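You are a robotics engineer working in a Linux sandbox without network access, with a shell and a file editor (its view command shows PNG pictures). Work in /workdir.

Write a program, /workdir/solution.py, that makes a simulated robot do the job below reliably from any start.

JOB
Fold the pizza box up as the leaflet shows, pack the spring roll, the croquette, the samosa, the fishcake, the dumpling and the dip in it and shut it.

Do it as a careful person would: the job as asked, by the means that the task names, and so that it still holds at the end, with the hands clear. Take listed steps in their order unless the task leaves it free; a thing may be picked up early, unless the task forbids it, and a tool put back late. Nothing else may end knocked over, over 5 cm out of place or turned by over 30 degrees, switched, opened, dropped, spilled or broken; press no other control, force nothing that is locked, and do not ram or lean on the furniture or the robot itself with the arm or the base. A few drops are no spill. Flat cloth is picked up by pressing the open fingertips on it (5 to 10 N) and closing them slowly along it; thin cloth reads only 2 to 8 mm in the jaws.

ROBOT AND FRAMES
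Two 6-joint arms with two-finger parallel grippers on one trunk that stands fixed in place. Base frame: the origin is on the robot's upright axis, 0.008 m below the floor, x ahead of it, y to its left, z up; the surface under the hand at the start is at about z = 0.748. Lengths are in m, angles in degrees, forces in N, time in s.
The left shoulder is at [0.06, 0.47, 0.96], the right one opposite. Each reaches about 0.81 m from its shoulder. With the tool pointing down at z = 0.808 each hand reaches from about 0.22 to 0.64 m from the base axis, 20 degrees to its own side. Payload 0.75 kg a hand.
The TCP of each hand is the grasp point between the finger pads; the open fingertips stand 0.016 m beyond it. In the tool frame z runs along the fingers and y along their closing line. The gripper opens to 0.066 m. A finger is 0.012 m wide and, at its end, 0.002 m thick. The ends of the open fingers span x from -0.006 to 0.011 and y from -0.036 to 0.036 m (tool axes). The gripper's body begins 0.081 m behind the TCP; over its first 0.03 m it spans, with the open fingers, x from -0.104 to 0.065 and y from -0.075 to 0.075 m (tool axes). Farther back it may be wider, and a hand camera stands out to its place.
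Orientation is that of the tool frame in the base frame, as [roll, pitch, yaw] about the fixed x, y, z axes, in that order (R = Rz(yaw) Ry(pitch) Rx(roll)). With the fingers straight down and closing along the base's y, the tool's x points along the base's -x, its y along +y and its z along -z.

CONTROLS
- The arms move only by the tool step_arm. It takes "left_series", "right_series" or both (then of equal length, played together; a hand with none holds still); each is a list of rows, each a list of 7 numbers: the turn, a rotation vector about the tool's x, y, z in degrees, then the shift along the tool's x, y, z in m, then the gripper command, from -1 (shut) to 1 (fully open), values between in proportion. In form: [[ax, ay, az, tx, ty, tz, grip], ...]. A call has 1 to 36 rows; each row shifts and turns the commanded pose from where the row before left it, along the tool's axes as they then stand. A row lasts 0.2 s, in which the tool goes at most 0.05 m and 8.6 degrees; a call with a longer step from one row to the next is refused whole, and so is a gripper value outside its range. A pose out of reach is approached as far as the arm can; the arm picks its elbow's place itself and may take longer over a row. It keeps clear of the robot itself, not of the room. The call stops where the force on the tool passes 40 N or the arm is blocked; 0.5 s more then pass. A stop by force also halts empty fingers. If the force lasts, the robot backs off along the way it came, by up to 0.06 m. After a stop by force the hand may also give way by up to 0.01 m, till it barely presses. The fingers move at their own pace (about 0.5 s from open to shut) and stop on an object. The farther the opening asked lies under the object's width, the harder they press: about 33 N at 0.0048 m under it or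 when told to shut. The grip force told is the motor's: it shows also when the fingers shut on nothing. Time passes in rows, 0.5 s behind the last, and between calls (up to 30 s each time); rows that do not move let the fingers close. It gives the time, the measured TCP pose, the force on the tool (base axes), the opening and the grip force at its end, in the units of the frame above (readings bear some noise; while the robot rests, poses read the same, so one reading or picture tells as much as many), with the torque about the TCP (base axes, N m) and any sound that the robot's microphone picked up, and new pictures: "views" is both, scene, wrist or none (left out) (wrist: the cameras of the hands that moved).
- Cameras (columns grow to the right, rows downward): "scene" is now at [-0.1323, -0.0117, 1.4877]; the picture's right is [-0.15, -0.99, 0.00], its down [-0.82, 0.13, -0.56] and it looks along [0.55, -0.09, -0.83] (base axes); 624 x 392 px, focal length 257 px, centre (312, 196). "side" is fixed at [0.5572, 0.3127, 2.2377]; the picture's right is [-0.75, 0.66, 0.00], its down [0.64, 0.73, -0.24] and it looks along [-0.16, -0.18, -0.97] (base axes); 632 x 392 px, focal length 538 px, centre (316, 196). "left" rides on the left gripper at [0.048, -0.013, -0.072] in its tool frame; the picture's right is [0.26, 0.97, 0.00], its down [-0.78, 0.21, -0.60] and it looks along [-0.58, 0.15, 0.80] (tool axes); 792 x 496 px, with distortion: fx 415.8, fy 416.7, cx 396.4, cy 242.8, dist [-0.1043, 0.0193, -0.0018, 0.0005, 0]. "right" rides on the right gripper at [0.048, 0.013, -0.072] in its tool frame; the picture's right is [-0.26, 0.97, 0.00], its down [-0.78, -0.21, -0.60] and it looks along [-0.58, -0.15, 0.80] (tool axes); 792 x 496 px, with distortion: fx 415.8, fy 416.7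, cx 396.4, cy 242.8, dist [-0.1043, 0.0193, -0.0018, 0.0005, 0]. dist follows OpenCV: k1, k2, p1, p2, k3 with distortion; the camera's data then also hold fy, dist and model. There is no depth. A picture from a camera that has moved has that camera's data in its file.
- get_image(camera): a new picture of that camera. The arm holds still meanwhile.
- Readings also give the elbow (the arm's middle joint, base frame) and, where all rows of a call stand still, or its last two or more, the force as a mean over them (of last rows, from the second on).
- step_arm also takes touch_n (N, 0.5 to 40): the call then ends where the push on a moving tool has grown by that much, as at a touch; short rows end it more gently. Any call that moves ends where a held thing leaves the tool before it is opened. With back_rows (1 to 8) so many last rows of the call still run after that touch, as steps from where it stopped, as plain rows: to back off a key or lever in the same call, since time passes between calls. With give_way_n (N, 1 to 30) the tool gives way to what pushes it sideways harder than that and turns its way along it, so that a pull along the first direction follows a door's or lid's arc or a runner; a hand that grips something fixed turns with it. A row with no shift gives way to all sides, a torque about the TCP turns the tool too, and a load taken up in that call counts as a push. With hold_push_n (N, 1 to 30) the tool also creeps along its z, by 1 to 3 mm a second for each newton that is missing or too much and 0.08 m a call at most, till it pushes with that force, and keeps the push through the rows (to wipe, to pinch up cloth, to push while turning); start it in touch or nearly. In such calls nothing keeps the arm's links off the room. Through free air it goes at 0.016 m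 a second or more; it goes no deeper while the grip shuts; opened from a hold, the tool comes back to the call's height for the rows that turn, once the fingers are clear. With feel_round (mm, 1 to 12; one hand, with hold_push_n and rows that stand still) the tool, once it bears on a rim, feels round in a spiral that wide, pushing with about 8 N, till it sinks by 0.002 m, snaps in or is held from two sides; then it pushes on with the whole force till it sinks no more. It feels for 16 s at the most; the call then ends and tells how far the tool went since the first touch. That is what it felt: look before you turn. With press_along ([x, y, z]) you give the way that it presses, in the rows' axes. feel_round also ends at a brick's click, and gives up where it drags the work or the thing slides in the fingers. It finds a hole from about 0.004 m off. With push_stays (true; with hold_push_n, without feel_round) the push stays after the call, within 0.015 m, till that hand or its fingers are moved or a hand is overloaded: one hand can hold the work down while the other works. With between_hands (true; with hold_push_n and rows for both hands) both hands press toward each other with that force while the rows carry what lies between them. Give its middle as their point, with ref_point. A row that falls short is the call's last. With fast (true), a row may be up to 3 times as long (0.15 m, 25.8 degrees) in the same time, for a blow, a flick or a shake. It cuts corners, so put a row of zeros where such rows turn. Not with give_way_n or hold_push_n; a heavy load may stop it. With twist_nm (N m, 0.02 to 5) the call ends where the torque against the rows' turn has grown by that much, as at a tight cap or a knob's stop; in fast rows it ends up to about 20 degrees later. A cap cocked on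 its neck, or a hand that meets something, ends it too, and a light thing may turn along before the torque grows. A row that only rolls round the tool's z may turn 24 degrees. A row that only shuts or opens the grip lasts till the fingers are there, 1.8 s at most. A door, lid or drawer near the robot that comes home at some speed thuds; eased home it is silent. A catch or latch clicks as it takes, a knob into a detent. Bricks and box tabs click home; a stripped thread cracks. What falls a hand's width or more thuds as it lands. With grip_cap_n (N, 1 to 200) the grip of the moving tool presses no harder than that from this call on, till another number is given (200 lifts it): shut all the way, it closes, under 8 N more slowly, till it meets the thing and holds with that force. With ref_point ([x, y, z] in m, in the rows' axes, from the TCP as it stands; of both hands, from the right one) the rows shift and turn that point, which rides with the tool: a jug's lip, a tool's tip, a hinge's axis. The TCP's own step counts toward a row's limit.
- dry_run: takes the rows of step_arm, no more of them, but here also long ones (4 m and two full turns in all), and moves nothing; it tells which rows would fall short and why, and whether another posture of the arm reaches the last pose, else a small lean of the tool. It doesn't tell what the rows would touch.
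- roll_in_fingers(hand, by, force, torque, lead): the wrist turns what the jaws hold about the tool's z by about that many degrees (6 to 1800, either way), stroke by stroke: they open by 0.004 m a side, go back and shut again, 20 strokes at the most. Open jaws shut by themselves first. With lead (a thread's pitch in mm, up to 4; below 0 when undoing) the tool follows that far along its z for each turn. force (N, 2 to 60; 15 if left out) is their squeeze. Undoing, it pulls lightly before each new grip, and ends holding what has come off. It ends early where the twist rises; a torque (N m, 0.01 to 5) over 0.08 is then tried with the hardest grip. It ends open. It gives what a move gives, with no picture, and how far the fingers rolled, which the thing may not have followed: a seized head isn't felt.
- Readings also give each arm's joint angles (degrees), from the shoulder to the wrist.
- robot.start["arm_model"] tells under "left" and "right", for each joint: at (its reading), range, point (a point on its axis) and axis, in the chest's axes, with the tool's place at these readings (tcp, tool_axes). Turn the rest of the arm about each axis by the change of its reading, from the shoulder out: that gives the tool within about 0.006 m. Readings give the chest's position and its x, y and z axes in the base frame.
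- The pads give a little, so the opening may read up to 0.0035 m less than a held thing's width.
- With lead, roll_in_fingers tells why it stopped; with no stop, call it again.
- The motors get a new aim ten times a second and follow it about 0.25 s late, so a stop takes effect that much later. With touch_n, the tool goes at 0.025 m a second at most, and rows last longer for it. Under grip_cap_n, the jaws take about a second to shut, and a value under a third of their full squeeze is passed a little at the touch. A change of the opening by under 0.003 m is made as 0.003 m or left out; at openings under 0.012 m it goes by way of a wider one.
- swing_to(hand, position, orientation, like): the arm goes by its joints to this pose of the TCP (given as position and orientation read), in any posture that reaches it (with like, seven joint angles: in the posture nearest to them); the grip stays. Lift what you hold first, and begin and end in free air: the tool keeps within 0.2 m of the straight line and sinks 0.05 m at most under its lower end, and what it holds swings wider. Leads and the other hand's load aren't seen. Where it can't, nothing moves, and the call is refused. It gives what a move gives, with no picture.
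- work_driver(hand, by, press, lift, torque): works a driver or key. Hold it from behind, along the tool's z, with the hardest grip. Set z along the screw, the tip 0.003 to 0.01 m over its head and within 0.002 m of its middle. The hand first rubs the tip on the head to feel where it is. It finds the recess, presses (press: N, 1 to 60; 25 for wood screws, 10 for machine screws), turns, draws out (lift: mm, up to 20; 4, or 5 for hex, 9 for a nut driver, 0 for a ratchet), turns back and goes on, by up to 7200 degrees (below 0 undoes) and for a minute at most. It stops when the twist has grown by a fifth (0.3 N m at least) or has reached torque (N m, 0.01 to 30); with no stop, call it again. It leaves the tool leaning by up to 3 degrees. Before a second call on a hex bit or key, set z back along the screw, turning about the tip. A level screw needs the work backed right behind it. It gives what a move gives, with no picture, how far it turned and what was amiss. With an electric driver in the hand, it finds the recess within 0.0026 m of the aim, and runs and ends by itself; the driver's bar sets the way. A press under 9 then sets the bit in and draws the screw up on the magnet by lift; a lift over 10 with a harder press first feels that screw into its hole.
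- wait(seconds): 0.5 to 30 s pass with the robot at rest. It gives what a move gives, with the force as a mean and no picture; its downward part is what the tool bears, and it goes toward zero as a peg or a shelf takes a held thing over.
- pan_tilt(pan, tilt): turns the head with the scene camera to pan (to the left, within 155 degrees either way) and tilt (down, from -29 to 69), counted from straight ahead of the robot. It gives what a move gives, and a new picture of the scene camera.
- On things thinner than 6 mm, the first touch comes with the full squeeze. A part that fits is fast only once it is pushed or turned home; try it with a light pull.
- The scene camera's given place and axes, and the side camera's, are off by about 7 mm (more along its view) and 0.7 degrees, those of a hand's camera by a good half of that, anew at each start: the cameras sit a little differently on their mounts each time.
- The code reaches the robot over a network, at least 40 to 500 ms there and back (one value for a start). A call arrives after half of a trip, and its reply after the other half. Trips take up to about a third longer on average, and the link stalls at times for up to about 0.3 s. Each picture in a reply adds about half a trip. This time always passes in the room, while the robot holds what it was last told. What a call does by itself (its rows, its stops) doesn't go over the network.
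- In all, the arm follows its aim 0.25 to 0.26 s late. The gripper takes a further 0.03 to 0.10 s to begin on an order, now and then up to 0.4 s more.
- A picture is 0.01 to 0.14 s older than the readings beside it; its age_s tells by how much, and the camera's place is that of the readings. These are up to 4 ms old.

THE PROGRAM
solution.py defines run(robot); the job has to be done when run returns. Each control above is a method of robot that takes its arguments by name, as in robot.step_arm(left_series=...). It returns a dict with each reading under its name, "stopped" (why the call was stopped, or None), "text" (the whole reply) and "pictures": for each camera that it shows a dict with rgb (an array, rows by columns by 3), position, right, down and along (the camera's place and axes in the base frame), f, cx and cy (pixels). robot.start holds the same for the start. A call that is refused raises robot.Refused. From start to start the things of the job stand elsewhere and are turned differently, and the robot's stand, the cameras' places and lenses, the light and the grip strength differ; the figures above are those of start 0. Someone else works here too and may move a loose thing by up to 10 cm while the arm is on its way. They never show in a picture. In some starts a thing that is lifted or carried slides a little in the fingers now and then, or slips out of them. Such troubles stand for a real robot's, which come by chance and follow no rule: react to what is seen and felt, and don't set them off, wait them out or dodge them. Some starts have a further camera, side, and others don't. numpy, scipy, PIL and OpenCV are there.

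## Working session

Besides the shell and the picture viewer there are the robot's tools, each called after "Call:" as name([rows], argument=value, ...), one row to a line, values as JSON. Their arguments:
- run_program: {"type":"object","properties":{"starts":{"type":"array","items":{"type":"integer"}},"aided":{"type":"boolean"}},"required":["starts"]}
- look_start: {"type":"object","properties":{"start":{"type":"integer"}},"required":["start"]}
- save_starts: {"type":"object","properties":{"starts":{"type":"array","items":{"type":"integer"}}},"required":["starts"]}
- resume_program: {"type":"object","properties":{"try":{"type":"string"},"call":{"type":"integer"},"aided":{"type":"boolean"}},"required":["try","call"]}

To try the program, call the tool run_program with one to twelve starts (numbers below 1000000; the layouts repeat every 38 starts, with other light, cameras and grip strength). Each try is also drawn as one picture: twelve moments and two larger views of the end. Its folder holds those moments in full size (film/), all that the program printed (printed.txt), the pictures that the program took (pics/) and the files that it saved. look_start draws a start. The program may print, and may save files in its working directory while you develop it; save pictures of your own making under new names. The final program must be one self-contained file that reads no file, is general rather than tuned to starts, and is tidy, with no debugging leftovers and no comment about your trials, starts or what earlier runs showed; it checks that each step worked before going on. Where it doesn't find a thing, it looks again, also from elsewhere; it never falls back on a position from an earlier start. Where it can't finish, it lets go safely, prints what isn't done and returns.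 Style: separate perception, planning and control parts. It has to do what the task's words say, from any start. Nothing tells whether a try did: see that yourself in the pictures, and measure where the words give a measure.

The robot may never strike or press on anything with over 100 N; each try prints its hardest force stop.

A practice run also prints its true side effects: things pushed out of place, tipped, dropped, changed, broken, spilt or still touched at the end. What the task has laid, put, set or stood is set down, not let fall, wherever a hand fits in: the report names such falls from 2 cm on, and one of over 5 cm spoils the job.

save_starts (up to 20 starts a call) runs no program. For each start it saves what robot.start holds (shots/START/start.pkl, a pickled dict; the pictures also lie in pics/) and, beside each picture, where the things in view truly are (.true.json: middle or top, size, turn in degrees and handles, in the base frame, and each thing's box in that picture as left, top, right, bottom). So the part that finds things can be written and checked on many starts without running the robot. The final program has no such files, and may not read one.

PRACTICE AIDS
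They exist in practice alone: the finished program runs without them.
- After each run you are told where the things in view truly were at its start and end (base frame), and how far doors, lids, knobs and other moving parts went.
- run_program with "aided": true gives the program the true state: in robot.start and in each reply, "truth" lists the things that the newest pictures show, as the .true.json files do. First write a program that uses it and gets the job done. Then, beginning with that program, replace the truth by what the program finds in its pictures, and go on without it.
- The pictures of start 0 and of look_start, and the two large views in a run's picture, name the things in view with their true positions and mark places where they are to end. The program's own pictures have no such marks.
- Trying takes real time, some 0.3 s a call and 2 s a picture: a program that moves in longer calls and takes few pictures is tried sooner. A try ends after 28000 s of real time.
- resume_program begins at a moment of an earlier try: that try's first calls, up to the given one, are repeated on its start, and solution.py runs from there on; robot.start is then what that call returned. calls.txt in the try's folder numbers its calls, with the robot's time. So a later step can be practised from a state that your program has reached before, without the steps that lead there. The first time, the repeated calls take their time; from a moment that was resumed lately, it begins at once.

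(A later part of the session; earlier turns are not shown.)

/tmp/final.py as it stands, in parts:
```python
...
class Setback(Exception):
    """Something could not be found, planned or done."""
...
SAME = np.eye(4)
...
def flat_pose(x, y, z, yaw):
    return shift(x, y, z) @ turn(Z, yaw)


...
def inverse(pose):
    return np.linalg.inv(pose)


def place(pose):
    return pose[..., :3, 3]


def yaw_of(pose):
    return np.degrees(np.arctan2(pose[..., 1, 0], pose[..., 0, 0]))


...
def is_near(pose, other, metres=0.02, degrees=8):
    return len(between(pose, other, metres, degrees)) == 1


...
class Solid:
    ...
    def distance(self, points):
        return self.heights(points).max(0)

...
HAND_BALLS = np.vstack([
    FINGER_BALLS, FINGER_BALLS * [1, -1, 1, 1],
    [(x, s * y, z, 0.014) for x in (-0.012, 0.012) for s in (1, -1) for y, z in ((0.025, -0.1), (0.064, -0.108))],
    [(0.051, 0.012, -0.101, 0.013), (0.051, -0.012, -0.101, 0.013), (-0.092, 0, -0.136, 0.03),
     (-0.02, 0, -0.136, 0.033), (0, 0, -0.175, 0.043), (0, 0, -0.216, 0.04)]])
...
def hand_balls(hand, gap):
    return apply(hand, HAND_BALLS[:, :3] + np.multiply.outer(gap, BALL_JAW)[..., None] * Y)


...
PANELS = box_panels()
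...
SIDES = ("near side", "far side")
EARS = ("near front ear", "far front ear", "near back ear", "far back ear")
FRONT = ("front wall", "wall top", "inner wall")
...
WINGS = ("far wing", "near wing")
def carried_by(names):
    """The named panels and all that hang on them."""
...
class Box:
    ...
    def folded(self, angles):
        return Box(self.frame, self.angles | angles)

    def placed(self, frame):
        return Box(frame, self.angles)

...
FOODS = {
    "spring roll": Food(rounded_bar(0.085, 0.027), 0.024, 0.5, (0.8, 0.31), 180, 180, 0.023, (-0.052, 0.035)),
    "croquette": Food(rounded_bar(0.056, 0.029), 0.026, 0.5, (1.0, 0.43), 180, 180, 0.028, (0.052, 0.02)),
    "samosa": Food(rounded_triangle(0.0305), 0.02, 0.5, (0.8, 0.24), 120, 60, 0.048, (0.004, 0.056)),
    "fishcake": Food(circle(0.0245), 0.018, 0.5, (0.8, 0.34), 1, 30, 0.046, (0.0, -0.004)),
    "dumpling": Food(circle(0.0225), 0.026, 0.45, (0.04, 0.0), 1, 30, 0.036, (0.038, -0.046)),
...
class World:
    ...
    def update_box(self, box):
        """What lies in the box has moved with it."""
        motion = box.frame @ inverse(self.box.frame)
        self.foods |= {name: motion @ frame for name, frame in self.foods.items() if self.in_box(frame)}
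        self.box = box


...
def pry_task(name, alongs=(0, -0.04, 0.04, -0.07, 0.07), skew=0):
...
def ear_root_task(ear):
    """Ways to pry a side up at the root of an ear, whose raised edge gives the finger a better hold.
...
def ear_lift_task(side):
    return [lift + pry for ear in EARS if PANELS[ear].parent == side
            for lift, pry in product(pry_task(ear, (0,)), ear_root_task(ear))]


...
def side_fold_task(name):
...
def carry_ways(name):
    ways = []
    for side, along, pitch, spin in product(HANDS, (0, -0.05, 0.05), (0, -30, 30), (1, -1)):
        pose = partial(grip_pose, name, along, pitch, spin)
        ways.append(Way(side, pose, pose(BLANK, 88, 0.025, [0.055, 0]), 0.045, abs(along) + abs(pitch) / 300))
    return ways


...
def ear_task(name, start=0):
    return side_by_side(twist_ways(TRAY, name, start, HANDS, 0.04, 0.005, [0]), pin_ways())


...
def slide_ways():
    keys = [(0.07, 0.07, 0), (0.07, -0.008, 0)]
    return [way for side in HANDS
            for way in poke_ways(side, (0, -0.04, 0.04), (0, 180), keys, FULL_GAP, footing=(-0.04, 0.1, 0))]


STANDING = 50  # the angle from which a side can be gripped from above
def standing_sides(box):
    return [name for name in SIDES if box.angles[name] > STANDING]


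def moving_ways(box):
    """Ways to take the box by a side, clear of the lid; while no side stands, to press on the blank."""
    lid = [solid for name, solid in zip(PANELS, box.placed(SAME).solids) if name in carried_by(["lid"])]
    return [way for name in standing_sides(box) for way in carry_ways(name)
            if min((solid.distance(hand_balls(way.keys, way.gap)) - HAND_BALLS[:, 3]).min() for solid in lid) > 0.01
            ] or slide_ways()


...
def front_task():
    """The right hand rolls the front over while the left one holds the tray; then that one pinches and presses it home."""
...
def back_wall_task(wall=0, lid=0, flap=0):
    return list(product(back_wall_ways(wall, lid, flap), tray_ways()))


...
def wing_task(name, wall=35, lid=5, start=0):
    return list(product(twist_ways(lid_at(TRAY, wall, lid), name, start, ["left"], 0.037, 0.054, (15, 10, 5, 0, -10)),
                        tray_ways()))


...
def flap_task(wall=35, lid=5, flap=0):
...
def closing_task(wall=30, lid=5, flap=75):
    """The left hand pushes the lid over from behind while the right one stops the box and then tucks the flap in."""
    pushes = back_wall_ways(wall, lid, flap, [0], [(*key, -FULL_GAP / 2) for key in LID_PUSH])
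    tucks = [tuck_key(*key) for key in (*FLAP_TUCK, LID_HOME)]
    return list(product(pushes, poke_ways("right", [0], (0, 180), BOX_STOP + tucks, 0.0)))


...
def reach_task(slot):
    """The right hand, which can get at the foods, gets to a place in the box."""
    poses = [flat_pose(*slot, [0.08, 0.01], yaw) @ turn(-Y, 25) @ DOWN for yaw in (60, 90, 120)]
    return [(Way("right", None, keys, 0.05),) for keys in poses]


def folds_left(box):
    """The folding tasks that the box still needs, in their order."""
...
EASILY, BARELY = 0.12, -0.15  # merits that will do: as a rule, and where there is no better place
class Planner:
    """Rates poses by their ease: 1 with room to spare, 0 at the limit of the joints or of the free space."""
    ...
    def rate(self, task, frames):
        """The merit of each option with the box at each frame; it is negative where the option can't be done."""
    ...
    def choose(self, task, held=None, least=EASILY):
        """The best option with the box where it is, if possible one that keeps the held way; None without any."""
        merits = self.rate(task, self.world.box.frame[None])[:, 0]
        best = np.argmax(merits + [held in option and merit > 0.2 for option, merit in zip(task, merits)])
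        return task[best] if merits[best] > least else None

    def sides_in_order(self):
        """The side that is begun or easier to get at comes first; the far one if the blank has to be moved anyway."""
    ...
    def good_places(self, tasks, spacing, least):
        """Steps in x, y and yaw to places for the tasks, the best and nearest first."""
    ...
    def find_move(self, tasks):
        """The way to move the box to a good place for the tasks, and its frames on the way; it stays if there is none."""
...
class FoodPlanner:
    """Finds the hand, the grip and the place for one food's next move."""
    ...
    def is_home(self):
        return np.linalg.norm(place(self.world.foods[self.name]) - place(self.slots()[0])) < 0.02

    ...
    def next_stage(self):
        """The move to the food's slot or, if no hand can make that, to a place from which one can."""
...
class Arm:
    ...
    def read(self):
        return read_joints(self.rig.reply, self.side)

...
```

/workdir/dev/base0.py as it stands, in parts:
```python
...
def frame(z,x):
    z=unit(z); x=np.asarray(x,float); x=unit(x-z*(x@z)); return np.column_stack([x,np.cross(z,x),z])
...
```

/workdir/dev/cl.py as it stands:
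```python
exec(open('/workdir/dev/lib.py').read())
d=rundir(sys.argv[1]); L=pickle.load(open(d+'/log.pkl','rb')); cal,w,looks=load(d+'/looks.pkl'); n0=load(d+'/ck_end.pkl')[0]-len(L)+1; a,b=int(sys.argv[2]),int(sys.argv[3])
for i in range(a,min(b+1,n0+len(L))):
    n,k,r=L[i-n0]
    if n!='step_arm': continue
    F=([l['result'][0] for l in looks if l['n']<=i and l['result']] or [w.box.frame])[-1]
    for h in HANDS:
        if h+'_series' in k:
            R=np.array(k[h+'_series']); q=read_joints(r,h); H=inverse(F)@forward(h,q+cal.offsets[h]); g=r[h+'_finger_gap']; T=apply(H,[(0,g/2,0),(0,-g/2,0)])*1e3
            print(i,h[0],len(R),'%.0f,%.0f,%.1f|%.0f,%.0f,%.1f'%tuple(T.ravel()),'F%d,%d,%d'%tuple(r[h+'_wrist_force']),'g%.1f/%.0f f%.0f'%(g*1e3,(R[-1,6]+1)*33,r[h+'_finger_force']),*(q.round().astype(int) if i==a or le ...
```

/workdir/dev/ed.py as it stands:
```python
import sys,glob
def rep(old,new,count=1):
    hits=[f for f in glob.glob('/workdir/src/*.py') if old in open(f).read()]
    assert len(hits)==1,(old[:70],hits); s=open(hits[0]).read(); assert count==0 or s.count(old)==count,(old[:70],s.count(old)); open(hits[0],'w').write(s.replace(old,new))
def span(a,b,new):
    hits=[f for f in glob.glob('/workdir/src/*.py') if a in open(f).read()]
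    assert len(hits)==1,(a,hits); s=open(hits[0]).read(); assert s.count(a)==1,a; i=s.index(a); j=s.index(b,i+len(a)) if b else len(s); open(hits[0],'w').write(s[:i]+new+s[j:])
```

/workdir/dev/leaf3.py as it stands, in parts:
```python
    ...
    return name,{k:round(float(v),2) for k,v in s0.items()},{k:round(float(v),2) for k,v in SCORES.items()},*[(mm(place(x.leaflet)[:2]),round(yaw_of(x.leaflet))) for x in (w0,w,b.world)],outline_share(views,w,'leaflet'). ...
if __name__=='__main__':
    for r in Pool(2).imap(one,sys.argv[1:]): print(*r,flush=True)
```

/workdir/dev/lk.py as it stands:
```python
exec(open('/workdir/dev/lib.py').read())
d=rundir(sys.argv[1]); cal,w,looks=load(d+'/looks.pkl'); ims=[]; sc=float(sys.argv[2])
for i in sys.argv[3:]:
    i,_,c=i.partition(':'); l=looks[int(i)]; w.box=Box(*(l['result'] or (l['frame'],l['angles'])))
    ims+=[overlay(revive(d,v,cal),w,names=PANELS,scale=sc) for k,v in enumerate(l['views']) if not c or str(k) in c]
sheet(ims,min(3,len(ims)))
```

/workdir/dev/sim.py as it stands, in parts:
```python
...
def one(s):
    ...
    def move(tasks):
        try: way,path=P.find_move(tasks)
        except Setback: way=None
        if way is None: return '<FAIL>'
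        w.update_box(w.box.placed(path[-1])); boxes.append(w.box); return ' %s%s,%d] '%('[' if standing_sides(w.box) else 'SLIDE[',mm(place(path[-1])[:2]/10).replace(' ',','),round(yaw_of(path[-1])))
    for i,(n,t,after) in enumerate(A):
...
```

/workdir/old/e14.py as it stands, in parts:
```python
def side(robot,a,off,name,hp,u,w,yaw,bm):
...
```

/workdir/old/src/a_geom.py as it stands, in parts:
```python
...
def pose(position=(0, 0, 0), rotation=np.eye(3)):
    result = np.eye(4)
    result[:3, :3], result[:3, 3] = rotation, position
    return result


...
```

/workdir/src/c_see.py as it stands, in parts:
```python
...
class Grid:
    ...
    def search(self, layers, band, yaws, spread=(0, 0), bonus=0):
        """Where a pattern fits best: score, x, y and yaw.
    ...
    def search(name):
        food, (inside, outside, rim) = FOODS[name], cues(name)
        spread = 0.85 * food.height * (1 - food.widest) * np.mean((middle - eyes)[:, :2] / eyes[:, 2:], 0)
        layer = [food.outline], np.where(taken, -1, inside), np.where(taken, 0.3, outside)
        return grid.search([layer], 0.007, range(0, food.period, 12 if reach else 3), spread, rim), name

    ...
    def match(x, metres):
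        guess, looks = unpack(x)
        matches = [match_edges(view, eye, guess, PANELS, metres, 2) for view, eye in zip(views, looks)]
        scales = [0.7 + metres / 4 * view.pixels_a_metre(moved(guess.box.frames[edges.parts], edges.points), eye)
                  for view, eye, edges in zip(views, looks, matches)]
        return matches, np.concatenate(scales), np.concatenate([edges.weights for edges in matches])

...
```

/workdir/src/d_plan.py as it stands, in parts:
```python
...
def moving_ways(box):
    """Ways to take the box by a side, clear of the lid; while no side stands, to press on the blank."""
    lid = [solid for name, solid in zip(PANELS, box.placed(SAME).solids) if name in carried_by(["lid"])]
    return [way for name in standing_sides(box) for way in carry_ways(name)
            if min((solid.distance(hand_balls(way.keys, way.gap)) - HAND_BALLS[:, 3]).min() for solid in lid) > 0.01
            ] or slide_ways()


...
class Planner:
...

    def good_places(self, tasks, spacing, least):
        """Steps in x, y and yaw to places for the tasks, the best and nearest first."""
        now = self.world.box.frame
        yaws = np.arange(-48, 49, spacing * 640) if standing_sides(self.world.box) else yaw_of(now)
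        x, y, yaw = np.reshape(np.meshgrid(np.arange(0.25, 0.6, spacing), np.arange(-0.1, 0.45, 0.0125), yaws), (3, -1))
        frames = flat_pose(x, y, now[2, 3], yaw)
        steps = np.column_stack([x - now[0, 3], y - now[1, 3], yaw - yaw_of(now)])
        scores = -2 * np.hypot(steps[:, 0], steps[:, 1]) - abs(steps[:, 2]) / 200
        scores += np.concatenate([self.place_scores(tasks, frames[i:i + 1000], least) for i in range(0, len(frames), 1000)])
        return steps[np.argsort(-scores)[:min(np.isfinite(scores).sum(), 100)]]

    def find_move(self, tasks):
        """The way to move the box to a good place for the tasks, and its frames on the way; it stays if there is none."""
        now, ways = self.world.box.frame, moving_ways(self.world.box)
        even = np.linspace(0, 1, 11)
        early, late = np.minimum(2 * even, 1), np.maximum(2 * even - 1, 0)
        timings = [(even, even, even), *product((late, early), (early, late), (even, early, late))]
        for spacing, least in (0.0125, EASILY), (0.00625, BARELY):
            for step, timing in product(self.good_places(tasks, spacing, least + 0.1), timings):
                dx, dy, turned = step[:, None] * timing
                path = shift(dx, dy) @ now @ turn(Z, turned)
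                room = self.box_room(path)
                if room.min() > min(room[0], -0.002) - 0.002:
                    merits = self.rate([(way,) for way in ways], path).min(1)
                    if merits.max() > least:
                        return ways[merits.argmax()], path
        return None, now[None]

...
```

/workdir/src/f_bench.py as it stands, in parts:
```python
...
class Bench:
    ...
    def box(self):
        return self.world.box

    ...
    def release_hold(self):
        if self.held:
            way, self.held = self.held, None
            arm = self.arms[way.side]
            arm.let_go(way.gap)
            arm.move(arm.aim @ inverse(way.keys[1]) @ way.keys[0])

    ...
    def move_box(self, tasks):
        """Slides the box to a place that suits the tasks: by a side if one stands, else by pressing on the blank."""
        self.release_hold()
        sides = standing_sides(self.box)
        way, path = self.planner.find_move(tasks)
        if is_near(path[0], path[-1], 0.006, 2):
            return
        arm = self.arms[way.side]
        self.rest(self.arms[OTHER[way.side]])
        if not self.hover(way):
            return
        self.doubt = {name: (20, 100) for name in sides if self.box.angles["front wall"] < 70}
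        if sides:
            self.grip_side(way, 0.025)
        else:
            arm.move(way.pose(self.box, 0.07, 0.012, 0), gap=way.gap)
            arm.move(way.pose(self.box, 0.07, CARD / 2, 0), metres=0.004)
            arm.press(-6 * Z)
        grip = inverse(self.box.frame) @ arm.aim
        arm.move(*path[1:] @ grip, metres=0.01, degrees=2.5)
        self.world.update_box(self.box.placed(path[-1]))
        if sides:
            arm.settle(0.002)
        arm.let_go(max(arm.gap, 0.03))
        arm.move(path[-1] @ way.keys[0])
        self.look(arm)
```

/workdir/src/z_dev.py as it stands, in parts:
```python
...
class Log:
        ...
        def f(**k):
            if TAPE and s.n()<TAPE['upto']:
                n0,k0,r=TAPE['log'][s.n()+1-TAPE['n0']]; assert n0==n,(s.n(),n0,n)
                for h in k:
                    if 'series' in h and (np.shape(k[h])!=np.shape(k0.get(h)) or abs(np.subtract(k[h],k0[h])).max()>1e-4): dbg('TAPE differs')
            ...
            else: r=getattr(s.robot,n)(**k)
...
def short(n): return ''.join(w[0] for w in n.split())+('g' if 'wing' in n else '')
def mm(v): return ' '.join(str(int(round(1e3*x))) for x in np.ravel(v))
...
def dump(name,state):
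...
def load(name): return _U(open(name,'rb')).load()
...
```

View /tmp/m.png

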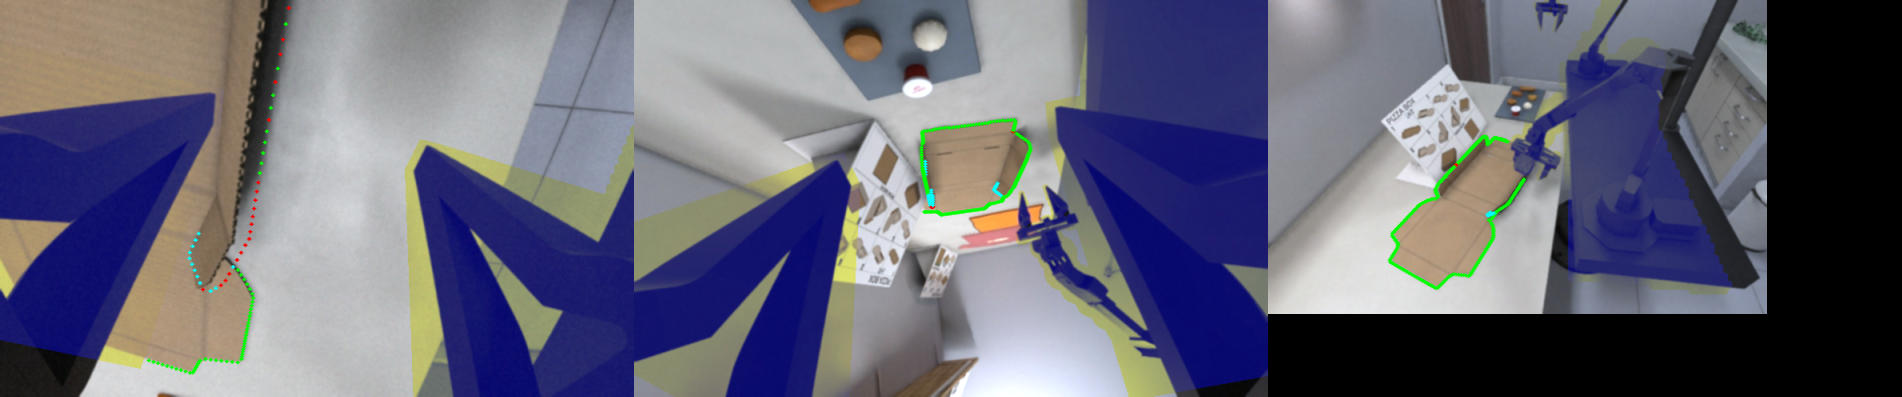

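```bash
cd /workdir && python3 - <<'E'
exec(open('dev/ed.py').read())
rep('''    """Ways to take the box by a side, clear of the lid; while no side stands, to press on the blank."""
    lid = [solid for name, solid in zip(PANELS, box.placed(SAME).solids) if name in carried_by(["lid"])]
    return [way for name in standing_sides(box) for way in carry_ways(name)
            if min((solid.distance(hand_balls(way.keys, way.gap)) - HAND_BALLS[:, 3]).min() for solid in lid) > 0.01
            ] or slide_ways()
''','''    """Groups of ways to move the box: taking it by a side, clear of the lid, or, till the ears are in, pressing on it."""
    lid = [solid for name, solid in zip(PANELS, box.placed(SAME).solids) if name in carried_by(["lid"])]
    carries = [way for name in standing_sides(box) for way in carry_ways(name)
               if min((solid.distance(hand_balls(way.keys, way.gap)) - HAND_BALLS[:, 3]).min() for solid in lid) > 0.01]
    slides = slide_ways() if max(box.angles[ear] for ear in EARS) < STANDING else []
    return [ways for ways in (carries, slides) if ways]
''')
rep('''    def good_places(self, tasks, spacing, least):''','''    def good_places(self, tasks, spacing, least, may_turn):''')
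rep("if standing_sides(self.world.box) else yaw_of(now)","if may_turn else yaw_of(now)")
rep('''        now, ways = self.world.box.frame, moving_ways(self.world.box)
        even = np.linspace(0, 1, 11)
''','''        now, even = self.world.box.frame, np.linspace(0, 1, 11)
''')
rep('''        for spacing, least in (0.0125, EASILY), (0.00625, BARELY):
            for step, timing in product(self.good_places(tasks, spacing, least + 0.1), timings):''','''        for (spacing, least), ways in product([(0.0125, EASILY), (0.00625, BARELY)], moving_ways(self.world.box)):
            for step, timing in product(self.good_places(tasks, spacing, least + 0.1, ways != slide_ways()), timings):''')
rep('''        """Slides the box to a place that suits the tasks: by a side if one stands, else by pressing on the blank."""
        self.release_hold()
        sides = standing_sides(self.box)
        way, path = self.planner.find_move(tasks)
        if is_near(path[0], path[-1], 0.006, 2):
            return
''','''        """Slides the box to a place that suits the tasks, holding it by a side or pressing on its floor."""
        self.release_hold()
        way, path = self.planner.find_move(tasks)
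        if is_near(path[0], path[-1], 0.006, 2):
            return
        sides = [] if way in slide_ways() else standing_sides(self.box)
''')
E
cat > dev/drift.py <<'E'
exec(open('/workdir/dev/lib.py').read())
import re as RE
D={}
for d in sorted(glob.glob('/workdir/runs/09[0-5]_*')+glob.glob('/workdir/runs/10*_start*')):
    if not os.path.exists(d+'/out.txt'): continue
    last=None; kind=None
    for l in open(d+'/out.txt'):
        m=RE.search(r'look \d+ box (-?\d+) (-?\d+) y(-?[\d.]+)',l)
        if m:
            F=flat_pose(int(m[1])/1e3,int(m[2])/1e3,0,float(m[3]))
            if kind and last is not None: S=inverse(last)@F; D.setdefault(kind,[]).append((*place(S)[:2],yaw_of(S)))
            last=F; kind=None
        elif 'ready' in l:
            m=RE.search(r'ready [lr]\[([a-z]+),(-?[\d.]+),(-?[\d.]+)',l); kind=m and (m[1]+('root' if abs(float(m[2]))==0.1 else ''),'fold')
        elif RE.match(r'\[\d+\] \[',l) and kind: kind=(kind[0],'pry')
        elif 'EXC' in l and 'pry_once' in l and kind: kind=(kind[0],'pry')
        elif 'MOVE' in l: kind=None
for k,v in sorted(D.items()): v=np.array(v)*(1e3,1e3,1); print(k,len(v),v.mean(0).round(1),v.std(0).round(1),v.min(0).round(),v.max(0).round())
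pickle.dump(D,open('/workdir/dev/drift.pkl','wb'))
E
python3 dev/drift.py; cat src/h_lid.py src/i_food.py
```

```text
('fbe', 'fold') 43 [ 0.4 -0.9 -0.2] [1.1 1.1 0.3] [-2. -3. -1.] [4. 3. 1.]
('fbe', 'pry') 28 [ 1.2 -3.  -0.1] [1.  1.3 0.2] [-1. -5. -1.] [3. 1. 0.]
('ffe', 'fold') 43 [-0.   0.1 -0.3] [2.9 1.2 0.8] [-6. -2. -2.] [10.  3.  2.]
('ffe', 'pry') 27 [-1.1  4.6 -0.2] [1.2 2.3 0.3] [-4.  1. -1.] [ 1. 12.  0.]
('fs', 'fold') 81 [-6.1 -0.9 -0.5] [15.4  3.8  1.2] [-42.  -8.  -4.] [12.  8.  2.]
('fs', 'pry') 133 [-3.6  0.5 -0.2] [4.6 1.7 0.7] [-15.  -3.  -2.] [7. 5. 1.]
('fsroot', 'pry') 96 [-0.1  1.4 -0.2] [5.1 6.  2.7] [-10.  -8.  -8.] [14. 20.  4.]
('fwg', 'fold') 48 [-1.2  0.6  0.1] [1.  1.5 0.3] [-4. -2. -0.] [1. 6. 1.]
('lf', 'fold') 42 [-0.7  0.2  0. ] [1.4 2.4 0.4] [-7. -4. -1.] [1. 9. 2.]
('nbe', 'fold') 43 [-0.5 -0.2 -0.1] [1.3 0.9 0.4] [-3. -1. -1.] [2. 3. 1.]
('nbe', 'pry') 28 [ 2.6 -1.8  0.7] [1.7 1.9 0.4] [-0. -6. -0.] [7. 1. 2.]
('nfe', 'fold') 43 [-1.2 -0.1  0.4] [2.  0.9 0.6] [-5. -2. -1.] [3. 2. 2.]
('nfe', 'pry') 34 [ 0.2  2.4 -0.6] [1.1 1.7 0.4] [-2. -2. -2.] [3. 5. 0.]
('ns', 'fold') 51 [ 1.1 -1.6  0.1] [2.3 1.8 0.4] [-7. -6. -1.] [4. 3. 1.]
('ns', 'pry') 112 [6.4 0.4 0.1] [5.1 2.1 0.8] [-8. -4. -2.] [20.  6.  2.]
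('nsroot', 'pry') 81 [2.  0.5 0.1] [3.8 4.3 2. ] [ -9. -13.  -7.] [13. 12.  6.]
('nwg', 'fold') 43 [-0.3 -0.7 -0. ] [1.2 2.2 0.2] [-3. -6. -1.] [5. 7. 0.]
# ===========================================================================
# Control: the lid
# ===========================================================================

def near_present(box, names, within):
    return {name: (max(box.angles[name] - within, 0), box.angles[name] + within) for name in names}


def rounded_angles(box, names):
    return [5 * round(box.angles[name] / 5) for name in names]


def leave_lid(bench, way):
    """The hand behind the back wall goes out from under the lid, which sinks after it."""
    arm, pose = bench.arms[way.side], partial(way.pose, bench.box)
    arm.stay(2, push=0)
    arm.move(pose(0.2, 0.036, -48), pose(0.3, 0.045, -52), metres=0.012, gap=0)
    arm.move(pose(0.38, 0.1, -45))
    bench.expect({"back wall": 40, "lid": 20})
    bench.stand_back(arm)


def raise_back_wall(bench):
    """The lid's crease is the softer one, so the fingers have to push on the back wall itself."""
    for _ in bends(bench, "back wall", 17):
        angles = rounded_angles(bench.box, LID)
        way, _ = bench.get_ready(back_wall_task(*angles))
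        arm, pose = bench.arms[way.side], partial(way.pose, bench.box)
        path, push = pose(*np.transpose(behind_lid(*angles))), pose(*np.transpose(BACK_WALL_PUSH))
        bench.doubt = dict.fromkeys(BACK, (0, 70))
        if sum(angles[:2]) < 10:
            bench.slip_under(arm, pose([0.415, 0.388], 0.005, -42), -HALF_LENGTH, 9)
        arm.move(*path[1:-1], gap=0, squeeze=10)
        snap('left','scene') #DBG
        bench.slip_under(arm, [path[-1], *push[:2]], -HALF_LENGTH, 12)
        snap('left','scene') #DBG
        arm.move(*push[2:], metres=0.006)
        arm.stay(push=-5 * bench.box.frame[:3, 1], finger=0)
        bench.rig.wait(25)
        snap('left','scene') #DBG
        leave_lid(bench, way)


def fold_wings(bench):
    for name in WINGS:
        for _ in bends(bench, name, 86):
            raise_back_wall(bench)
            way, _ = bench.get_ready(wing_task(name, *rounded_angles(bench.box, (*BACK, name))))
            bench.doubt = near_present(bench.box, BACK, 16) | {name: (0, 130)}
            twist(bench, way, name, bench.box, 30)


def fold_flap(bench):
    for _ in bends(bench, "lid flap", 62):
        raise_back_wall(bench)
        way, _ = bench.get_ready(flap_task(*rounded_angles(bench.box, LID)))
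        arm, box = bench.arms[way.side], bench.box

        def lead(*states):
            wall, lid, flap = np.vstack([np.linspace(*pair, 10) for pair in zip(states, states[1:])]).T
            arm.move(*way.pose(lid_at(box, wall, lid), flap))

        bench.doubt = dict.fromkeys(BACK, (0, 60)) | {"lid flap": (0, 120)}
        arm.move(*way.pose(box, box.angles["lid flap"], back=[0.04, 0]), gap=way.gap)
        arm.settle()
        arm.grip_card()
        lead([box.angles[name] for name in LID], *FLAP_FOLD[:2])
        bench.rig.wait(30)
        snap('left','scene') #DBG
        lead(*FLAP_FOLD[1:])
        arm.let_go(way.gap)
        arm.back_off(0.06)
        bench.expect(dict(zip(LID, (30, 10, 75))))
        bench.look(arm)


# ===========================================================================
# Control: packing
# ===========================================================================

FOOD_SQUEEZE = 4  # N; soft food keeps a dent from 7 N on


def bring_box_near(bench):
    raise_back_wall(bench)
    bench.release_hold()
    tasks = [closing_task(*rounded_angles(bench.box, LID)), *[reach_task(food.slot) for food in reversed(FOODS.values())]]
    bench.move_box(tasks)


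def sight_food(bench, arm, name):
    """Finds a food precisely from close above; tells whether it lies where it was thought to, else forgets its place."""
    world = bench.world
    expected, period = world.foods.pop(name), FOODS[name].period
    found = find_foods(bench.rig.views([arm.side]), [name], place(expected), 0, expected[2, 3], world.solids()).get(name)
    if found is None or np.linalg.norm(place(found) - place(expected)) > 0.02:
        return False
    turned = (yaw_of(found) - yaw_of(expected) + period / 2) % period - period / 2
    world.foods[name] = flat_pose(*place(found), yaw_of(expected) + turned)
    return abs(turned) < 12


def seek_food(bench, name):
    """Looks over the board, the box and the table round them, from more and more places, till the food is found."""
    world, arm = bench.world, bench.arms["right"]
    bench.rest(bench.arms["left"])
    ends = apply(world.board, [(0, -0.08, 0), (0, 0.08, 0)])
    middle = (place(world.board) + place(bench.box.frame)) / 2
    search = partial(find_foods, middle=middle, reach=0.33, height=world.table_height + BOARD_HEIGHT / 2)
    stances, views = [arm.joints], bench.rig.views(HANDS)
    for targets in [middle], ends, [place(bench.box.frame), middle], [*ends, place(bench.box.frame)]:
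        for target in targets:
            for q in most_varied(bench.planner.viewpoints(arm.side, [target], 0.3, (-35, -15, 5)), stances, 1):
                stances.append(q)
                bench.travel(arm, forward(arm.side, q), FULL_GAP)
                views += bench.rig.views([arm.side])
        found = search(views, [name], solids=world.solids())
        if found:
            break
    found = found or search(views, FOODS, solids=bench.box.solids)
    world.foods |= {food: world.on_surface(frame) for food, frame in found.items()}
    if name not in found:
        raise Setback(f"the {name} was not found")


def pick(arm, name, pose):
    """Takes a food softly; tells whether it sits well in the jaws."""
    arm.move(pose @ shift(z=-0.04), gap=width_of(name) + 0.018)
    arm.settle()
    arm.move(pose, metres=0.008)
    dbg('pick lag',mm(place(arm.hand)-place(pose))) #DBG
    if not arm.is_held_up(0.007):
        arm.settle(0.002)
        arm.stay(4, gap=0, squeeze=FOOD_SQUEEZE)
        arm.shut(FOOD_SQUEEZE)
        fsnap(arm,name) #DBG
        if -0.005 < arm.gap - FOODS[name].gap < 0.008:
            return True
    arm.let_go(width_of(name) + 0.018)
    arm.back_off(0.07)
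    return False


def set_down(arm, pose):
    arm.move(shift(z=0.012) @ pose, metres=0.012)
    arm.settle(0.003)
    arm.move(shift(z=0.001) @ pose, metres=0.004)
    dbg('place lag',mm(place(arm.hand)-place(arm.aim)),'g%.1f'%(arm.gap*1e3)) #DBG
    arm.carrying = False
    arm.stay(4, gap=arm.gap + 0.012)
    arm.back_off(0.055, metres=0.012)
    arm.move(pose @ FOOD_HOVER, gap=FULL_GAP)


def carry(world, arm, name, stage):
    """Takes the held food to the stage's goal; if it slips out or the arm is held up, its place is left unknown."""
    start = world.foods.pop(name)
    path = carry_path(world, start, stage.goal) @ stage.grip
    arm.carrying = True
    try:
        arm.move(path[0], metres=0.012)
        arm.take_bearings()
        arm.move(*path[1:], path[-1], shift(z=0.024) @ stage.goal @ stage.grip, degrees=6)
        set_down(arm, stage.goal @ stage.grip)
        world.foods[name] = stage.goal
    except Setback:
        arm.carrying = False
        arm.move(*[shift(z=path[0, 2, 3] - arm.aim[2, 3]) @ arm.aim] * 5)
        if abs(arm.gap - FOODS[name].gap) < 0.008:
            arm.move(path[0])
            set_down(arm, start @ stage.grip)


def pack(bench, name):
    world = bench.world

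    def is_packed():
        return name in world.foods and FoodPlanner(bench.planner, name).is_home()

    for _ in attempts(is_packed, f"the {name} did not get into the box", 8):
        if name not in world.foods:
            seek_food(bench, name)
            continue
        stage = FoodPlanner(bench.planner, name).next_stage()
        dbg('stage',name,stage.side,'tilt',round(np.degrees(np.arccos(-stage.grip[2,2]))),'merit %.2f'%stage.merit,mm(place(world.foods[name])),'->',mm(place(stage.goal))) #DBG
        arm = bench.arms[stage.side]
        bench.rest(bench.arms[OTHER[stage.side]])
        bench.travel(arm, world.foods[name] @ stage.grip @ FOOD_HOVER, FULL_GAP)
        if sight_food(bench, arm, name) and pick(arm, name, world.foods[name] @ stage.grip):
            carry(world, arm, name, stage)
            if name in world.foods:
                sight_food(bench, arm, name)
            bench.look(arm)
```

```bash
cd /workdir && cat src/j_shut.py src/d_zfood.py; ls runs/*/ck_0.pkl | awk -F/ '{print $2}' | cut -c1-3 | uniq -c | tr '\n' ' '
```

```text
# ===========================================================================
# Control: shutting the box
# ===========================================================================

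def push_lid_over(bench, push, stop):
    """While the box is stopped from the front, one finger stands the back wall up and the other one tips the lid.

    Tells whether the wings went in; if not, the lid is let back.
    """
    pusher, stopper = bench.arms[push.side], bench.arms[stop.side]
    pose, backward = partial(push.pose, bench.box), bench.box.frame[:3, 1]
    stops = stop.pose(bench.box, *np.transpose(BOX_STOP))
    bench.travel(stopper, stops[0], 0)
    stopper.move(stops[1])
    stopper.settle()
    stopper.move(stops[2], metres=0.005)
    bench.doubt = dict.fromkeys(BACK, (0, 70))
    pusher.move(*pose(*np.transpose(behind_lid(*rounded_angles(bench.box, LID))))[1:-1], gap=0, squeeze=FULL_SQUEEZE)
    pusher.settle()
    snap('left','scene') #DBG
    pusher.move(pose(0.185, 0.006, -48), *pose(*np.transpose(BACK_WALL_PUSH))[:-1], metres=0.008)
    stopper.stay(2, push=3 * backward, finger=0)
    snap('left','scene') #DBG
    for share in np.linspace(0, 1, 5)[1:]:
        key = np.add(np.multiply(BACK_WALL_PUSH[-2], 1 - share), np.multiply(LID_PUSH[0], share))
        pusher.move(*[pose(*key, -share * FULL_GAP / 2)] * 2, gap=share * FULL_GAP)
        snap('left','scene') #DBG
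    path = pose(*np.transpose(LID_PUSH), -FULL_GAP / 2)
    pusher.move(path[1], metres=0.003, push=-4 * backward, finger=pusher.finger_toward(-Z))
    snap('left','scene') #DBG
    pusher.move(path[2], degrees=2)
    snap('left','scene') #DBG
    pusher.move(path[3], degrees=1, push=0)
    dbg('pusher lag',mm(pusher.lag)) #DBG
    stopper.stay(2, push=0)
    stopper.move(stops[1], stops[0] @ shift(z=-0.02))
    if pusher.lag < 0.012:
        stopper.move(stop.pose(bench.box, *tuck_key(*FLAP_TUCK[0])) @ shift(z=-0.03), gap=FULL_GAP)
        bench.expect({"back wall": 90, "lid": 64})
        bench.doubt = {"lid": (25, 80)}
        bench.look(stopper, roam=False)
        if bench.box.angles["lid"] > 50:
            return True
    pusher.move(path[1], path[0], degrees=4)
    bench.doubt = dict.fromkeys(BACK, (0, 70)) | dict.fromkeys((*WINGS, "lid flap"), (40, 110))
    leave_lid(bench, push)
    return False


def tuck_flap(bench, way):
    """One finger brings the lid down while the other pushes the flap in, the farther the more often it meets the wall."""
    arm = bench.arms[way.side]

    def lead(keys, **options):
        for lid, lean, gap in keys:
            arm.move(*[way.pose(bench.box, *tuck_key(lid, lean, gap, **options))] * 3,
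                     gap=gap, squeeze=FULL_SQUEEZE, metres=0.005, degrees=3)
            snap('right','scene') #DBG

    lead(FLAP_TUCK[:1])
    arm.settle()
    lead(FLAP_TUCK[1:2])
    for reach in 0.164, 0.157, 0.15:
        lead(FLAP_TUCK[2:4], reach=reach)
        if not arm.is_held_up(0.005):
            lead(FLAP_TUCK[4:])
            return
    raise Setback("the flap does not go in behind the front wall")


def press_lid_home(bench, way):
    arm = bench.arms[way.side]
    arm.move(way.pose(bench.box, *tuck_key(*LID_HOME)), metres=0.005, degrees=3, gap=LID_HOME[2])
    arm.press(-6 * Z, arm.finger_toward(Z))
    bench.rig.wait(30)
    snap('right','scene') #DBG
    arm.stay(2, push=0)
    arm.back_off(0.09, metres=0.008)


def lid_opening(box):
    return 180 - sum(box.angles[name] for name in BACK)


def shut_box(bench):
    for attempt in attempts(lambda: lid_opening(bench.box) < 3.3, "the lid does not stay shut"):
        ranges = {"back wall": (40, 92), "lid": (20, 96)}
        if lid_opening(bench.box) < 12:  # the flap is still inside
            stop, = bench.get_ready(lid_press_task())
            bench.doubt = ranges
            press_lid_home(bench, stop)
        else:
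            bench.doubt = {"lid flap": (30, 100)} if attempt else {}
            push, stop = bench.get_ready(closing_task(*rounded_angles(bench.box, LID)))
            if not push_lid_over(bench, push, stop):
                fold_wings(bench)
                bring_box_near(bench)
                continue
            bench.doubt = ranges
            tuck_flap(bench, stop)
            press_lid_home(bench, stop)
            bench.arms[push.side].back_off(0.08, metres=0.01)
        bench.expect(dict.fromkeys(LID + WINGS, 90))
        bench.stand_back(bench.arms[stop.side])


# ===========================================================================
# Planning: taking the foods to the box
# ===========================================================================

CARRY_HEIGHT = 0.07  # of a food's underside over the table
FOOD_HOVER = shift(0.022, 0, -0.075)  # from a grip to where the hand's camera sees the whole food
Stage = namedtuple("Stage", "merit side grip goal")  # the hand's pose in the food's frame, and the food's next frame


def width_of(name):
    return np.ptp(FOODS[name].outline[:, 1])


def grips_on(name):
    """Hand poses in a food's frame, and the merit of each: the more upright the better."""
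    step, height = FOODS[name].grip_step, np.clip(FOODS[name].height / 2, 0.01, 0.012)
    turns = product(range(0, 360, step), (0, -15, 15, -25, 25, -33, 33), (0, -15, 15, -28, 28) if step == 180 else [0])
    yaw, pitch, roll = np.transpose([angles for angles in turns if np.hypot(*angles[1:]) < 34])
    poses = flat_pose(0, 0, height, yaw) @ turn(Y, pitch) @ turn(X, roll) @ DOWN @ shift(z=0.0065 - abs(roll) / 20000)
    return poses, 1 - (pitch / 55) ** 2 - (roll / 40) ** 2


def carry_path(world, start, goal):
    """A food's frames on its level way from over the start to over the goal."""
    start, goal = [shift(z=world.table_height + CARRY_HEIGHT - frame[2, 3]) @ frame for frame in (start, goal)]
    return np.array([start, *between(start, goal, 0.02, 6)])


class FoodPlanner:
    """Finds the hand, the grip and the place for one food's next move."""

    def __init__(self, planner, name):
        self.planner, self.world, self.name = planner, planner.world, name
        self.grips, self.grip_merits = grips_on(name)
        self.others = [FOOD_SOLIDS[other].at(frame) for other, frame in self.world.foods.items() if other != name]
        self.things = [(LEAFLET.at(self.world.leaflet), 0.015)]
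        self.things += [(solid, -0.005) for solid in self.others + self.world.box.solids[1:]]

    def ease(self, side, poses):
        poses = np.stack([poses, poses @ FOOD_HOVER, shift(z=CARRY_HEIGHT) @ poses])
        ease = np.zeros(poses.shape[1:-2])
        able = joint_margin(joints_for(side, poses)).min(0) > 0
        if able.any():
            ease[able] = self.planner.ease(side, poses[:, able], width_of(self.name) + 0.008, self.things).min(0)
        return np.where(ease > 0.2, np.minimum(ease, 0.7), 0)

    def can_carry(self, side, grip, start, goal):
        q = joints_for(side, carry_path(self.world, start, goal) @ grip) - self.planner.calibration.offsets[side]
        return joint_margin(q).min() > 0 and abs(np.diff(q, axis=0)).max() < 40

    def free(self, frames):
        """Those of the frames at which the food touches no other."""
        rim = apply(frames, np.vstack([rim_of(FOODS[self.name].outline, 0.004)[0], np.zeros(3)]))
        return frames[np.min([solid.distance(rim).min(-1) for solid in self.others + ROBOT_BODY], axis=0) > 0.003]

    def best_stage(self, start, goals):
        stages = []
        for side in HANDS:
            merits = self.ease(side, start @ self.grips) * self.grip_merits
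            grips = self.grips[merits > 0]
            merits = self.ease(side, goals[:, None] @ grips) * merits[merits > 0]
            merits *= 1 - abs(yaw_of(inverse(start) @ goals))[:, None] / 900
            stages += [Stage(merits[i, j], side, grips[j], goals[i]) for i, j in np.argwhere(merits > 0)]
        stages.sort(key=lambda stage: -stage.merit)
        return next((stage for stage in stages if self.can_carry(stage.side, stage.grip, start, stage.goal)), None)

    def slots(self):
        """The food's frames at its place in the box or, if that is taken, at the nearest free one."""
        slot = np.array(FOODS[self.name].slot)
        yaws = (90, 270) if FOODS[self.name].period == 180 else range(0, 360, 30)
        for spot in [slot, *sorted(product(np.linspace(-0.05, 0.05, 11), repeat=2), key=lambda s: np.linalg.norm(s - slot))]:
            frames = self.free(self.world.box.frame @ flat_pose(*spot, CARD / 2, yaws))
            if len(frames):
                return frames
        raise Setback(f"there is no room for the {self.name} in the box")

    def is_home(self):
        return np.linalg.norm(place(self.world.foods[self.name]) - place(self.slots()[0])) < 0.02

    def halfway_places(self):
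        """Places on the board or in the box where one hand can leave the food for the other, the likeliest first."""
        spots = [self.world.board @ shift(x, y, BOARD_HEIGHT)
                 for x, y in product(np.linspace(-0.06, 0.06, 5), np.linspace(-0.12, 0.12, 9))]
        spots += [self.world.box.frame @ shift(x, y, CARD / 2) for x, y in product((-0.04, 0), (-0.04, -0.01))]
        spots.sort(key=lambda spot: max(np.linalg.norm(place(spot) - SHOULDER[side]) for side in HANDS))
        places = [self.free(spot @ turn(Z, range(0, 360, 30))) for spot in spots]
        return [frames for frames in places if len(frames)][:12]

    def next_stage(self):
        """The move to the food's slot or, if no hand can make that, to a place from which one can."""
        start, slots = self.world.foods[self.name], self.slots()
        stage = self.best_stage(start, slots)
        for frames in [] if stage else self.halfway_places():
            onward = [self.best_stage(frame, slots) is not None for frame in frames]
            stage = self.best_stage(start, frames[onward])
            if stage:
                break
        if stage is None:
            raise Setback(f"no hand can take the {self.name} to the box")
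        return stage


      2 058       4 080       6 081       6 085      10 086      12 088      12 090       8 094      12 095      12 100      12 101 
```

```bash
cd /workdir && cat > dev/mc.py <<'E'
exec(open('/workdir/dev/lib.py').read())
from multiprocessing import Pool
DR=pickle.load(open('/workdir/dev/drift.pkl','rb'))
def one(arg):
    d,seed=arg; rng=np.random.default_rng(seed+1000*int(d.split('start')[1])); n,b=load(d+'/ck_0.pkl'); w=b.world; P=Planner(w,b.rig.calibration); t0=time.time(); s=int(d.split('start')[1])
    out=['%s L%d #%d: '%(d.split('/')[-1].replace('start',''),s%38,seed)]
    def drift(k):
        v=DR.get(k)
        if v:
            x,y,a=v[rng.integers(len(v))]; F=w.box.frame@flat_pose(x,y,0,a); w.update_box(w.box.placed(F))
    def move(tasks):
        way,path=P.find_move(tasks)
        if way is None: out.append('<none>'); return False
        w.update_box(w.box.placed(path[-1]@flat_pose(*rng.normal(0,0.003,2),0,rng.normal(0,0.8)))); out.append(' %s%s,%d] '%('SLIDE[' if way in slide_ways() else '[',mm(place(path[-1])[:2]/10).replace(' ',','),round(yaw_of(path[-1])))); return True
    def ready(t,n):
        least=EASILY
        for i in range(6):
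            o=P.choose(t,None,least)
            if o: m=P.rate(t,w.box.frame[None]).max(); out.append(n+(str(int(m*10)) if m<0.2 else '')); return o
            if not move([t,*folds_left(w.box)]) and least==BARELY: break
            least=BARELY
        raise Setback(n)
    try:
        for name in P.sides_in_order():
            c=name[0]; o=ready(ear_lift_task(name),c); ear=o[0].pose.args[0]; drift((short(ear),'pry')); w.box=w.box.folded({ear:21})
            for a in [2]*rng.choice([0,0,1,1,2,3])+[13]: ready(ear_root_task(ear),'r'); drift((c+'sroot','pry')); w.box=w.box.folded({name:a})
            for a in [[30,60],[30,60],[20,35,60],[18,25,45,60]][rng.integers(4)]: ready(pry_task(name),'p'); drift((c+'s','pry')); w.box=w.box.folded({name:a})
            for a in [[83],[83],[83],[65,83]][rng.integers(4)]: ready(side_fold_task(name),'o'); drift(('ns','fold')); w.box=w.box.folded({name:a,ear:0})
        for e in EARS: ready(ear_task(e),'e'); drift((short(e),'fold')); w.box=w.box.folded({e:90})
        ready(front_task(),'R'); w.box=w.box.folded(dict.fromkeys(FRONT+SIDES,90)); drift(('nsroot','pry'))
        ready(back_wall_task(),'L'); w.box=w.box.folded({'back wall':35,'lid':5})
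        for n in WINGS: ready(wing_task(n,35,5),'w'); w.box=w.box.folded({n:90})
        ready(flap_task(35,5),'f'); w.box=w.box.folded({'back wall':30,'lid':10,'lid flap':75})
        move([closing_task(30,10,75)]+[reach_task(f.slot) for f in reversed(FOODS.values())]); out.append('{')
        for name in FOODS:
            for k in range(3):
                st=FoodPlanner(P,name).next_stage(); w.foods[name]=st.goal; out.append(st.side[0])
                if FoodPlanner(P,name).is_home(): break
                out.append('>')
        out.append('}'); ready(closing_task(30,10,75),'C')
    except Setback as e: out.append(' FAIL %s'%e); dump('/tmp/mc_%d_%d.pkl'%(s,seed),(w,b.rig.calibration))
    return ''.join(out)+' %ds'%(time.time()-t0)
if __name__=='__main__':
    ds={int(d.split('start')[1].split('/')[0]):os.path.dirname(d) for d in sorted(glob.glob('/workdir/runs/*/ck_0.pkl')) if d.split('/')[3]>'085'}
    S=[int(a) for a in sys.argv[2:]] or [s for s in ds if s not in (81,91,96,129,271,395)]
    a,b=map(int,sys.argv[1].split(':'))
    for r in Pool(2).imap(one,[(ds[s],k) for k in range(a,b) for s in sorted(S,key=lambda s:s%38)]): print(r,flush=True)
E
OMP_NUM_THREADS=1 nohup python3 dev/mc.py 0:2 > /tmp/mc1.txt 2>&1 &
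cd /workdir; grep -n "" runs/101_start410/out.txt | grep -v ":\[[0-9]*\] \[" | grep -B8 -A12 "42 N" | cut -c1-200; grep -B8 -A22 "slipped out" runs/101_start409/out.txt | cut -c1-220
```

```text
85:[608] look 40 box 362 221 y1.6
86:[608] ready l[0,0] r[ns,0.05,25,-1]
87:[641] look 41 box 369 218 y0.3 bw=32 l=5
88:[641] CK 4 t=1452 real=1631
89:[647] look 42 box 368 218 y0.8
90:[647] ready l[fwg,0.054,75,-1,0.037] r[ns,0.05,25,-1]
91:[660] look 43 box 367 219 y0.4 bw=31 l=12 fwg=88
92:[665] look 44 FAIL the box was not seen clearly box 367 219 y0.4
93:[666] STOPPED stopped in row 24 (left hand): the force on the tool passed its limit at 42 N (the readings are from after the
94:[666] EXC [('fold_wings', 2318), ('get_ready', 1965), ('hover', 1944), ('look', 1913), ('travel', 1887), ('follow', 1716)] Setback('the left arm was stopped in row 24 (left hand): the force on the 
95:[682] look 45 box 398 208 y-1.0
96:[682] MOVE l[ns,0,0,1] to 388 212 0
97:[688] look 46 box 397 212 y-1.1
98:[699] look 47 box 388 211 y0.3
99:[707] look 48 box 388 207 y0.2
100:[718] look 49 box 388 208 y0.3
101:[718] ready l[0,0] r[ns,0.05,35,-1]
102:[740] look 50 box 393 206 y-1.2 bw=47 l=41
103:[745] look 51 box 392 207 y-1.2
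104:[745] ready l[nwg,-0.054,-80,-1,0.037] r[ns,0.05,35,-1]
105:[756] look 52 box 393 205 y-0.8 bw=45 l=43 nwg=80
106:[761] look 53 box 392 205 y-0.5
[543] CK 2 t=1030 real=1205
[546] MOVE l[ns,0,0,1] to 400 237 0
[553] look 41 box 397 302 y-17.9
[564] look 42 box 401 236 y-0.2 ns=81 fs=84
[569] look 43 box 401 235 y-0.2
[581] look 44 box 403 234 y0.5
[581] ready r[-0.068,0] l[ns,-0.04,0,1] l[0.068,0] l[0,90]
[600] look 45 box 404 238 y0.9
[613] EXC [('fold_front', 2259), ('pinch_front', 2218)] Setback('the inner wall slipped out of the jaws')
[627] look 46 FAIL the front wall was not seen clearly box 404 238 y0.9 fw=36 wt=72 iw=0
[631] look 47 FAIL the front wall was not seen clearly box 404 238 y0.9 fw=36 wt=72 iw=0
[636] look 48 FAIL the front wall was not seen clearly box 404 238 y0.9 fw=36 wt=72 iw=0
[640] look 49 FAIL the front wall was not seen clearly box 404 238 y0.9 fw=36 wt=72 iw=0
[640] EXC [('stand_back', 1927), ('look', 1904), ('track_box', 955)] Setback('the front wall was not seen clearly')
[651] look 50 FAIL the front wall was not seen clearly box 404 238 y0.9 fw=90 wt=42 iw=6
[655] look 51 FAIL the front wall was not seen clearly box 404 238 y0.9 fw=90 wt=42 iw=6
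[659] look 52 FAIL the front wall was not seen clearly box 404 238 y0.9 fw=90 wt=42 iw=6
[663] look 53 FAIL the front wall was not seen clearly box 404 238 y0.9 fw=90 wt=42 iw=6
[663] EXC [('stand_back', 1927), ('look', 1904), ('track_box', 955)] Setback('the front wall was not seen clearly')
[674] look 54 box 407 241 y0.3 fw=0 wt=1 iw=1
[679] look 55 box 407 241 y0.3
[691] look 56 box 412 241 y0.6
[691] ready r[-0.068,0] l[ns,-0.04,0,1] l[0.068,0] l[0,90]
[708] look 57 box 415 250 y3.4
[712] look 58 box 415 253 y3.4
[720] STOPPED stopped in row 3 (left hand): the held thing left the tool; the commanded pose is now the measured one
[730] HEARD click, click
[744] CK 3 t=1506 real=1878
[751] look 59 box 408 254 y3.4
[762] look 60 box 410 253 y3.4
[762] ready l[0,0] r[ns,0.05,45,-1]
```

```bash
cd /workdir && rm -f /tmp/m.png; python3 dev/lk.py 101_410 0.75 44 45; python3 dev/cl.py 101_410 658 675 q; sed -n 106,140p runs/101_start410/out.txt | cut -c1-160
```

```text
661 l 25 -138,327,148.6|-138,305,175.6 F1,1,2 g34.8/35 f0 56 3 136 -27 85 66 
666 l 33 21,179,187.7|63,135,161.1 F4,0,3 g66.0/66 f0 -15 25 86 2 96 -64 stopped in row 24 (left hand): the force
667 l 3 21,179,187.6|63,135,161.0 F0,0,4 g66.0/66 f1 -15 25 86 2 96 -64 
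668 l 2 33,176,212.6|74,132,186.2 F-7,2,-1 g66.0/66 f0 -15 26 80 2 101 -64 
669 l 3 52,171,248.8|94,128,222.1 F-7,3,-1 g66.0/66 f0 -15 29 68 2 110 -64 
670 r 2 -69,-47,63.3|-71,-47,63.3 F0,0,-5 g2.0/0 f33 68 62 40 8 52 154 
671 r 3 -57,-42,78.1|-78,-41,77.3 F1,1,-2 g21.9/22 f0 68 61 40 7 51 154 
672 r 2 -55,-56,114.1|-76,-55,113.2 F5,12,-1 g21.9/22 f0 67 54 48 8 50 153 
673 r 2 -56,-74,149.1|-78,-74,148.1 F4,10,0 g21.9/22 f0 67 47 54 8 50 152 
[761] look 53 box 392 205 y-0.5
[761] ready l[nwg,-0.054,-75,-1,0.037] r[ns,0.05,35,-1]
[773] look 54 box 391 206 y-0.2 bw=43 l=45 nwg=81
[778] look 55 box 391 206 y0.1
[778] ready l[nwg,-0.054,-75,-1,0.037] r[ns,0.05,35,-1]
[793] look 56 box 391 207 y0.2 bw=42 l=45 nwg=82
[793] CK 5 t=2067 real=2711
[798] look 57 box 390 207 y0.1
[798] ready l[lf,0,0,1,0.025] r[ns,0.05,35,-1]
[811] look 58 FAIL the lid flap was not seen clearly box 390 207 y0.1 bw=30 l=10 lf=75
[815] look 59 box 388 208 y-0.3 bw=20 l=36 lf=74
[815] CK 6 t=2183 real=2923
[818] MOVE l[fs,0,0,1] to 350 62 0
[825] look 60 box 389 209 y-0.6
[837] look 61 box 351 67 y-0.2
[837] CK 7 t=2250 real=2994
[837] stage spring roll right tilt 29 merit 0.25 432 -251 743 -> 299 102 736
[842] foods 1 spr81:?
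[847] pick lag -3 2 4
[851] blocked settle 5 4
[860] place lag 0 -1 -1 g24.0
[865] foods 2 spr70:?
[869] look 62 box 353 63 y-0.3
[869] CK 8 t=2313 real=3047
[869] stage croquette right tilt 21 merit 0.32 510 -262 743 -> 405 82 736
[872] foods 3 cro89:?
[875] pick lag 1 -3 4
[879] blocked settle 5 4
[887] place lag 1 0 0 g28.6
[892] foods 4 cro87:?
[896] look 63 box 351 63 y-0.4
[896] CK 9 t=2361 real=3090
[896] stage samosa right tilt 33 merit 0.18 486 -182 743 -> 356 119 736
[899] foods 5 sam78:?
[902] pick lag -1 1 1
```

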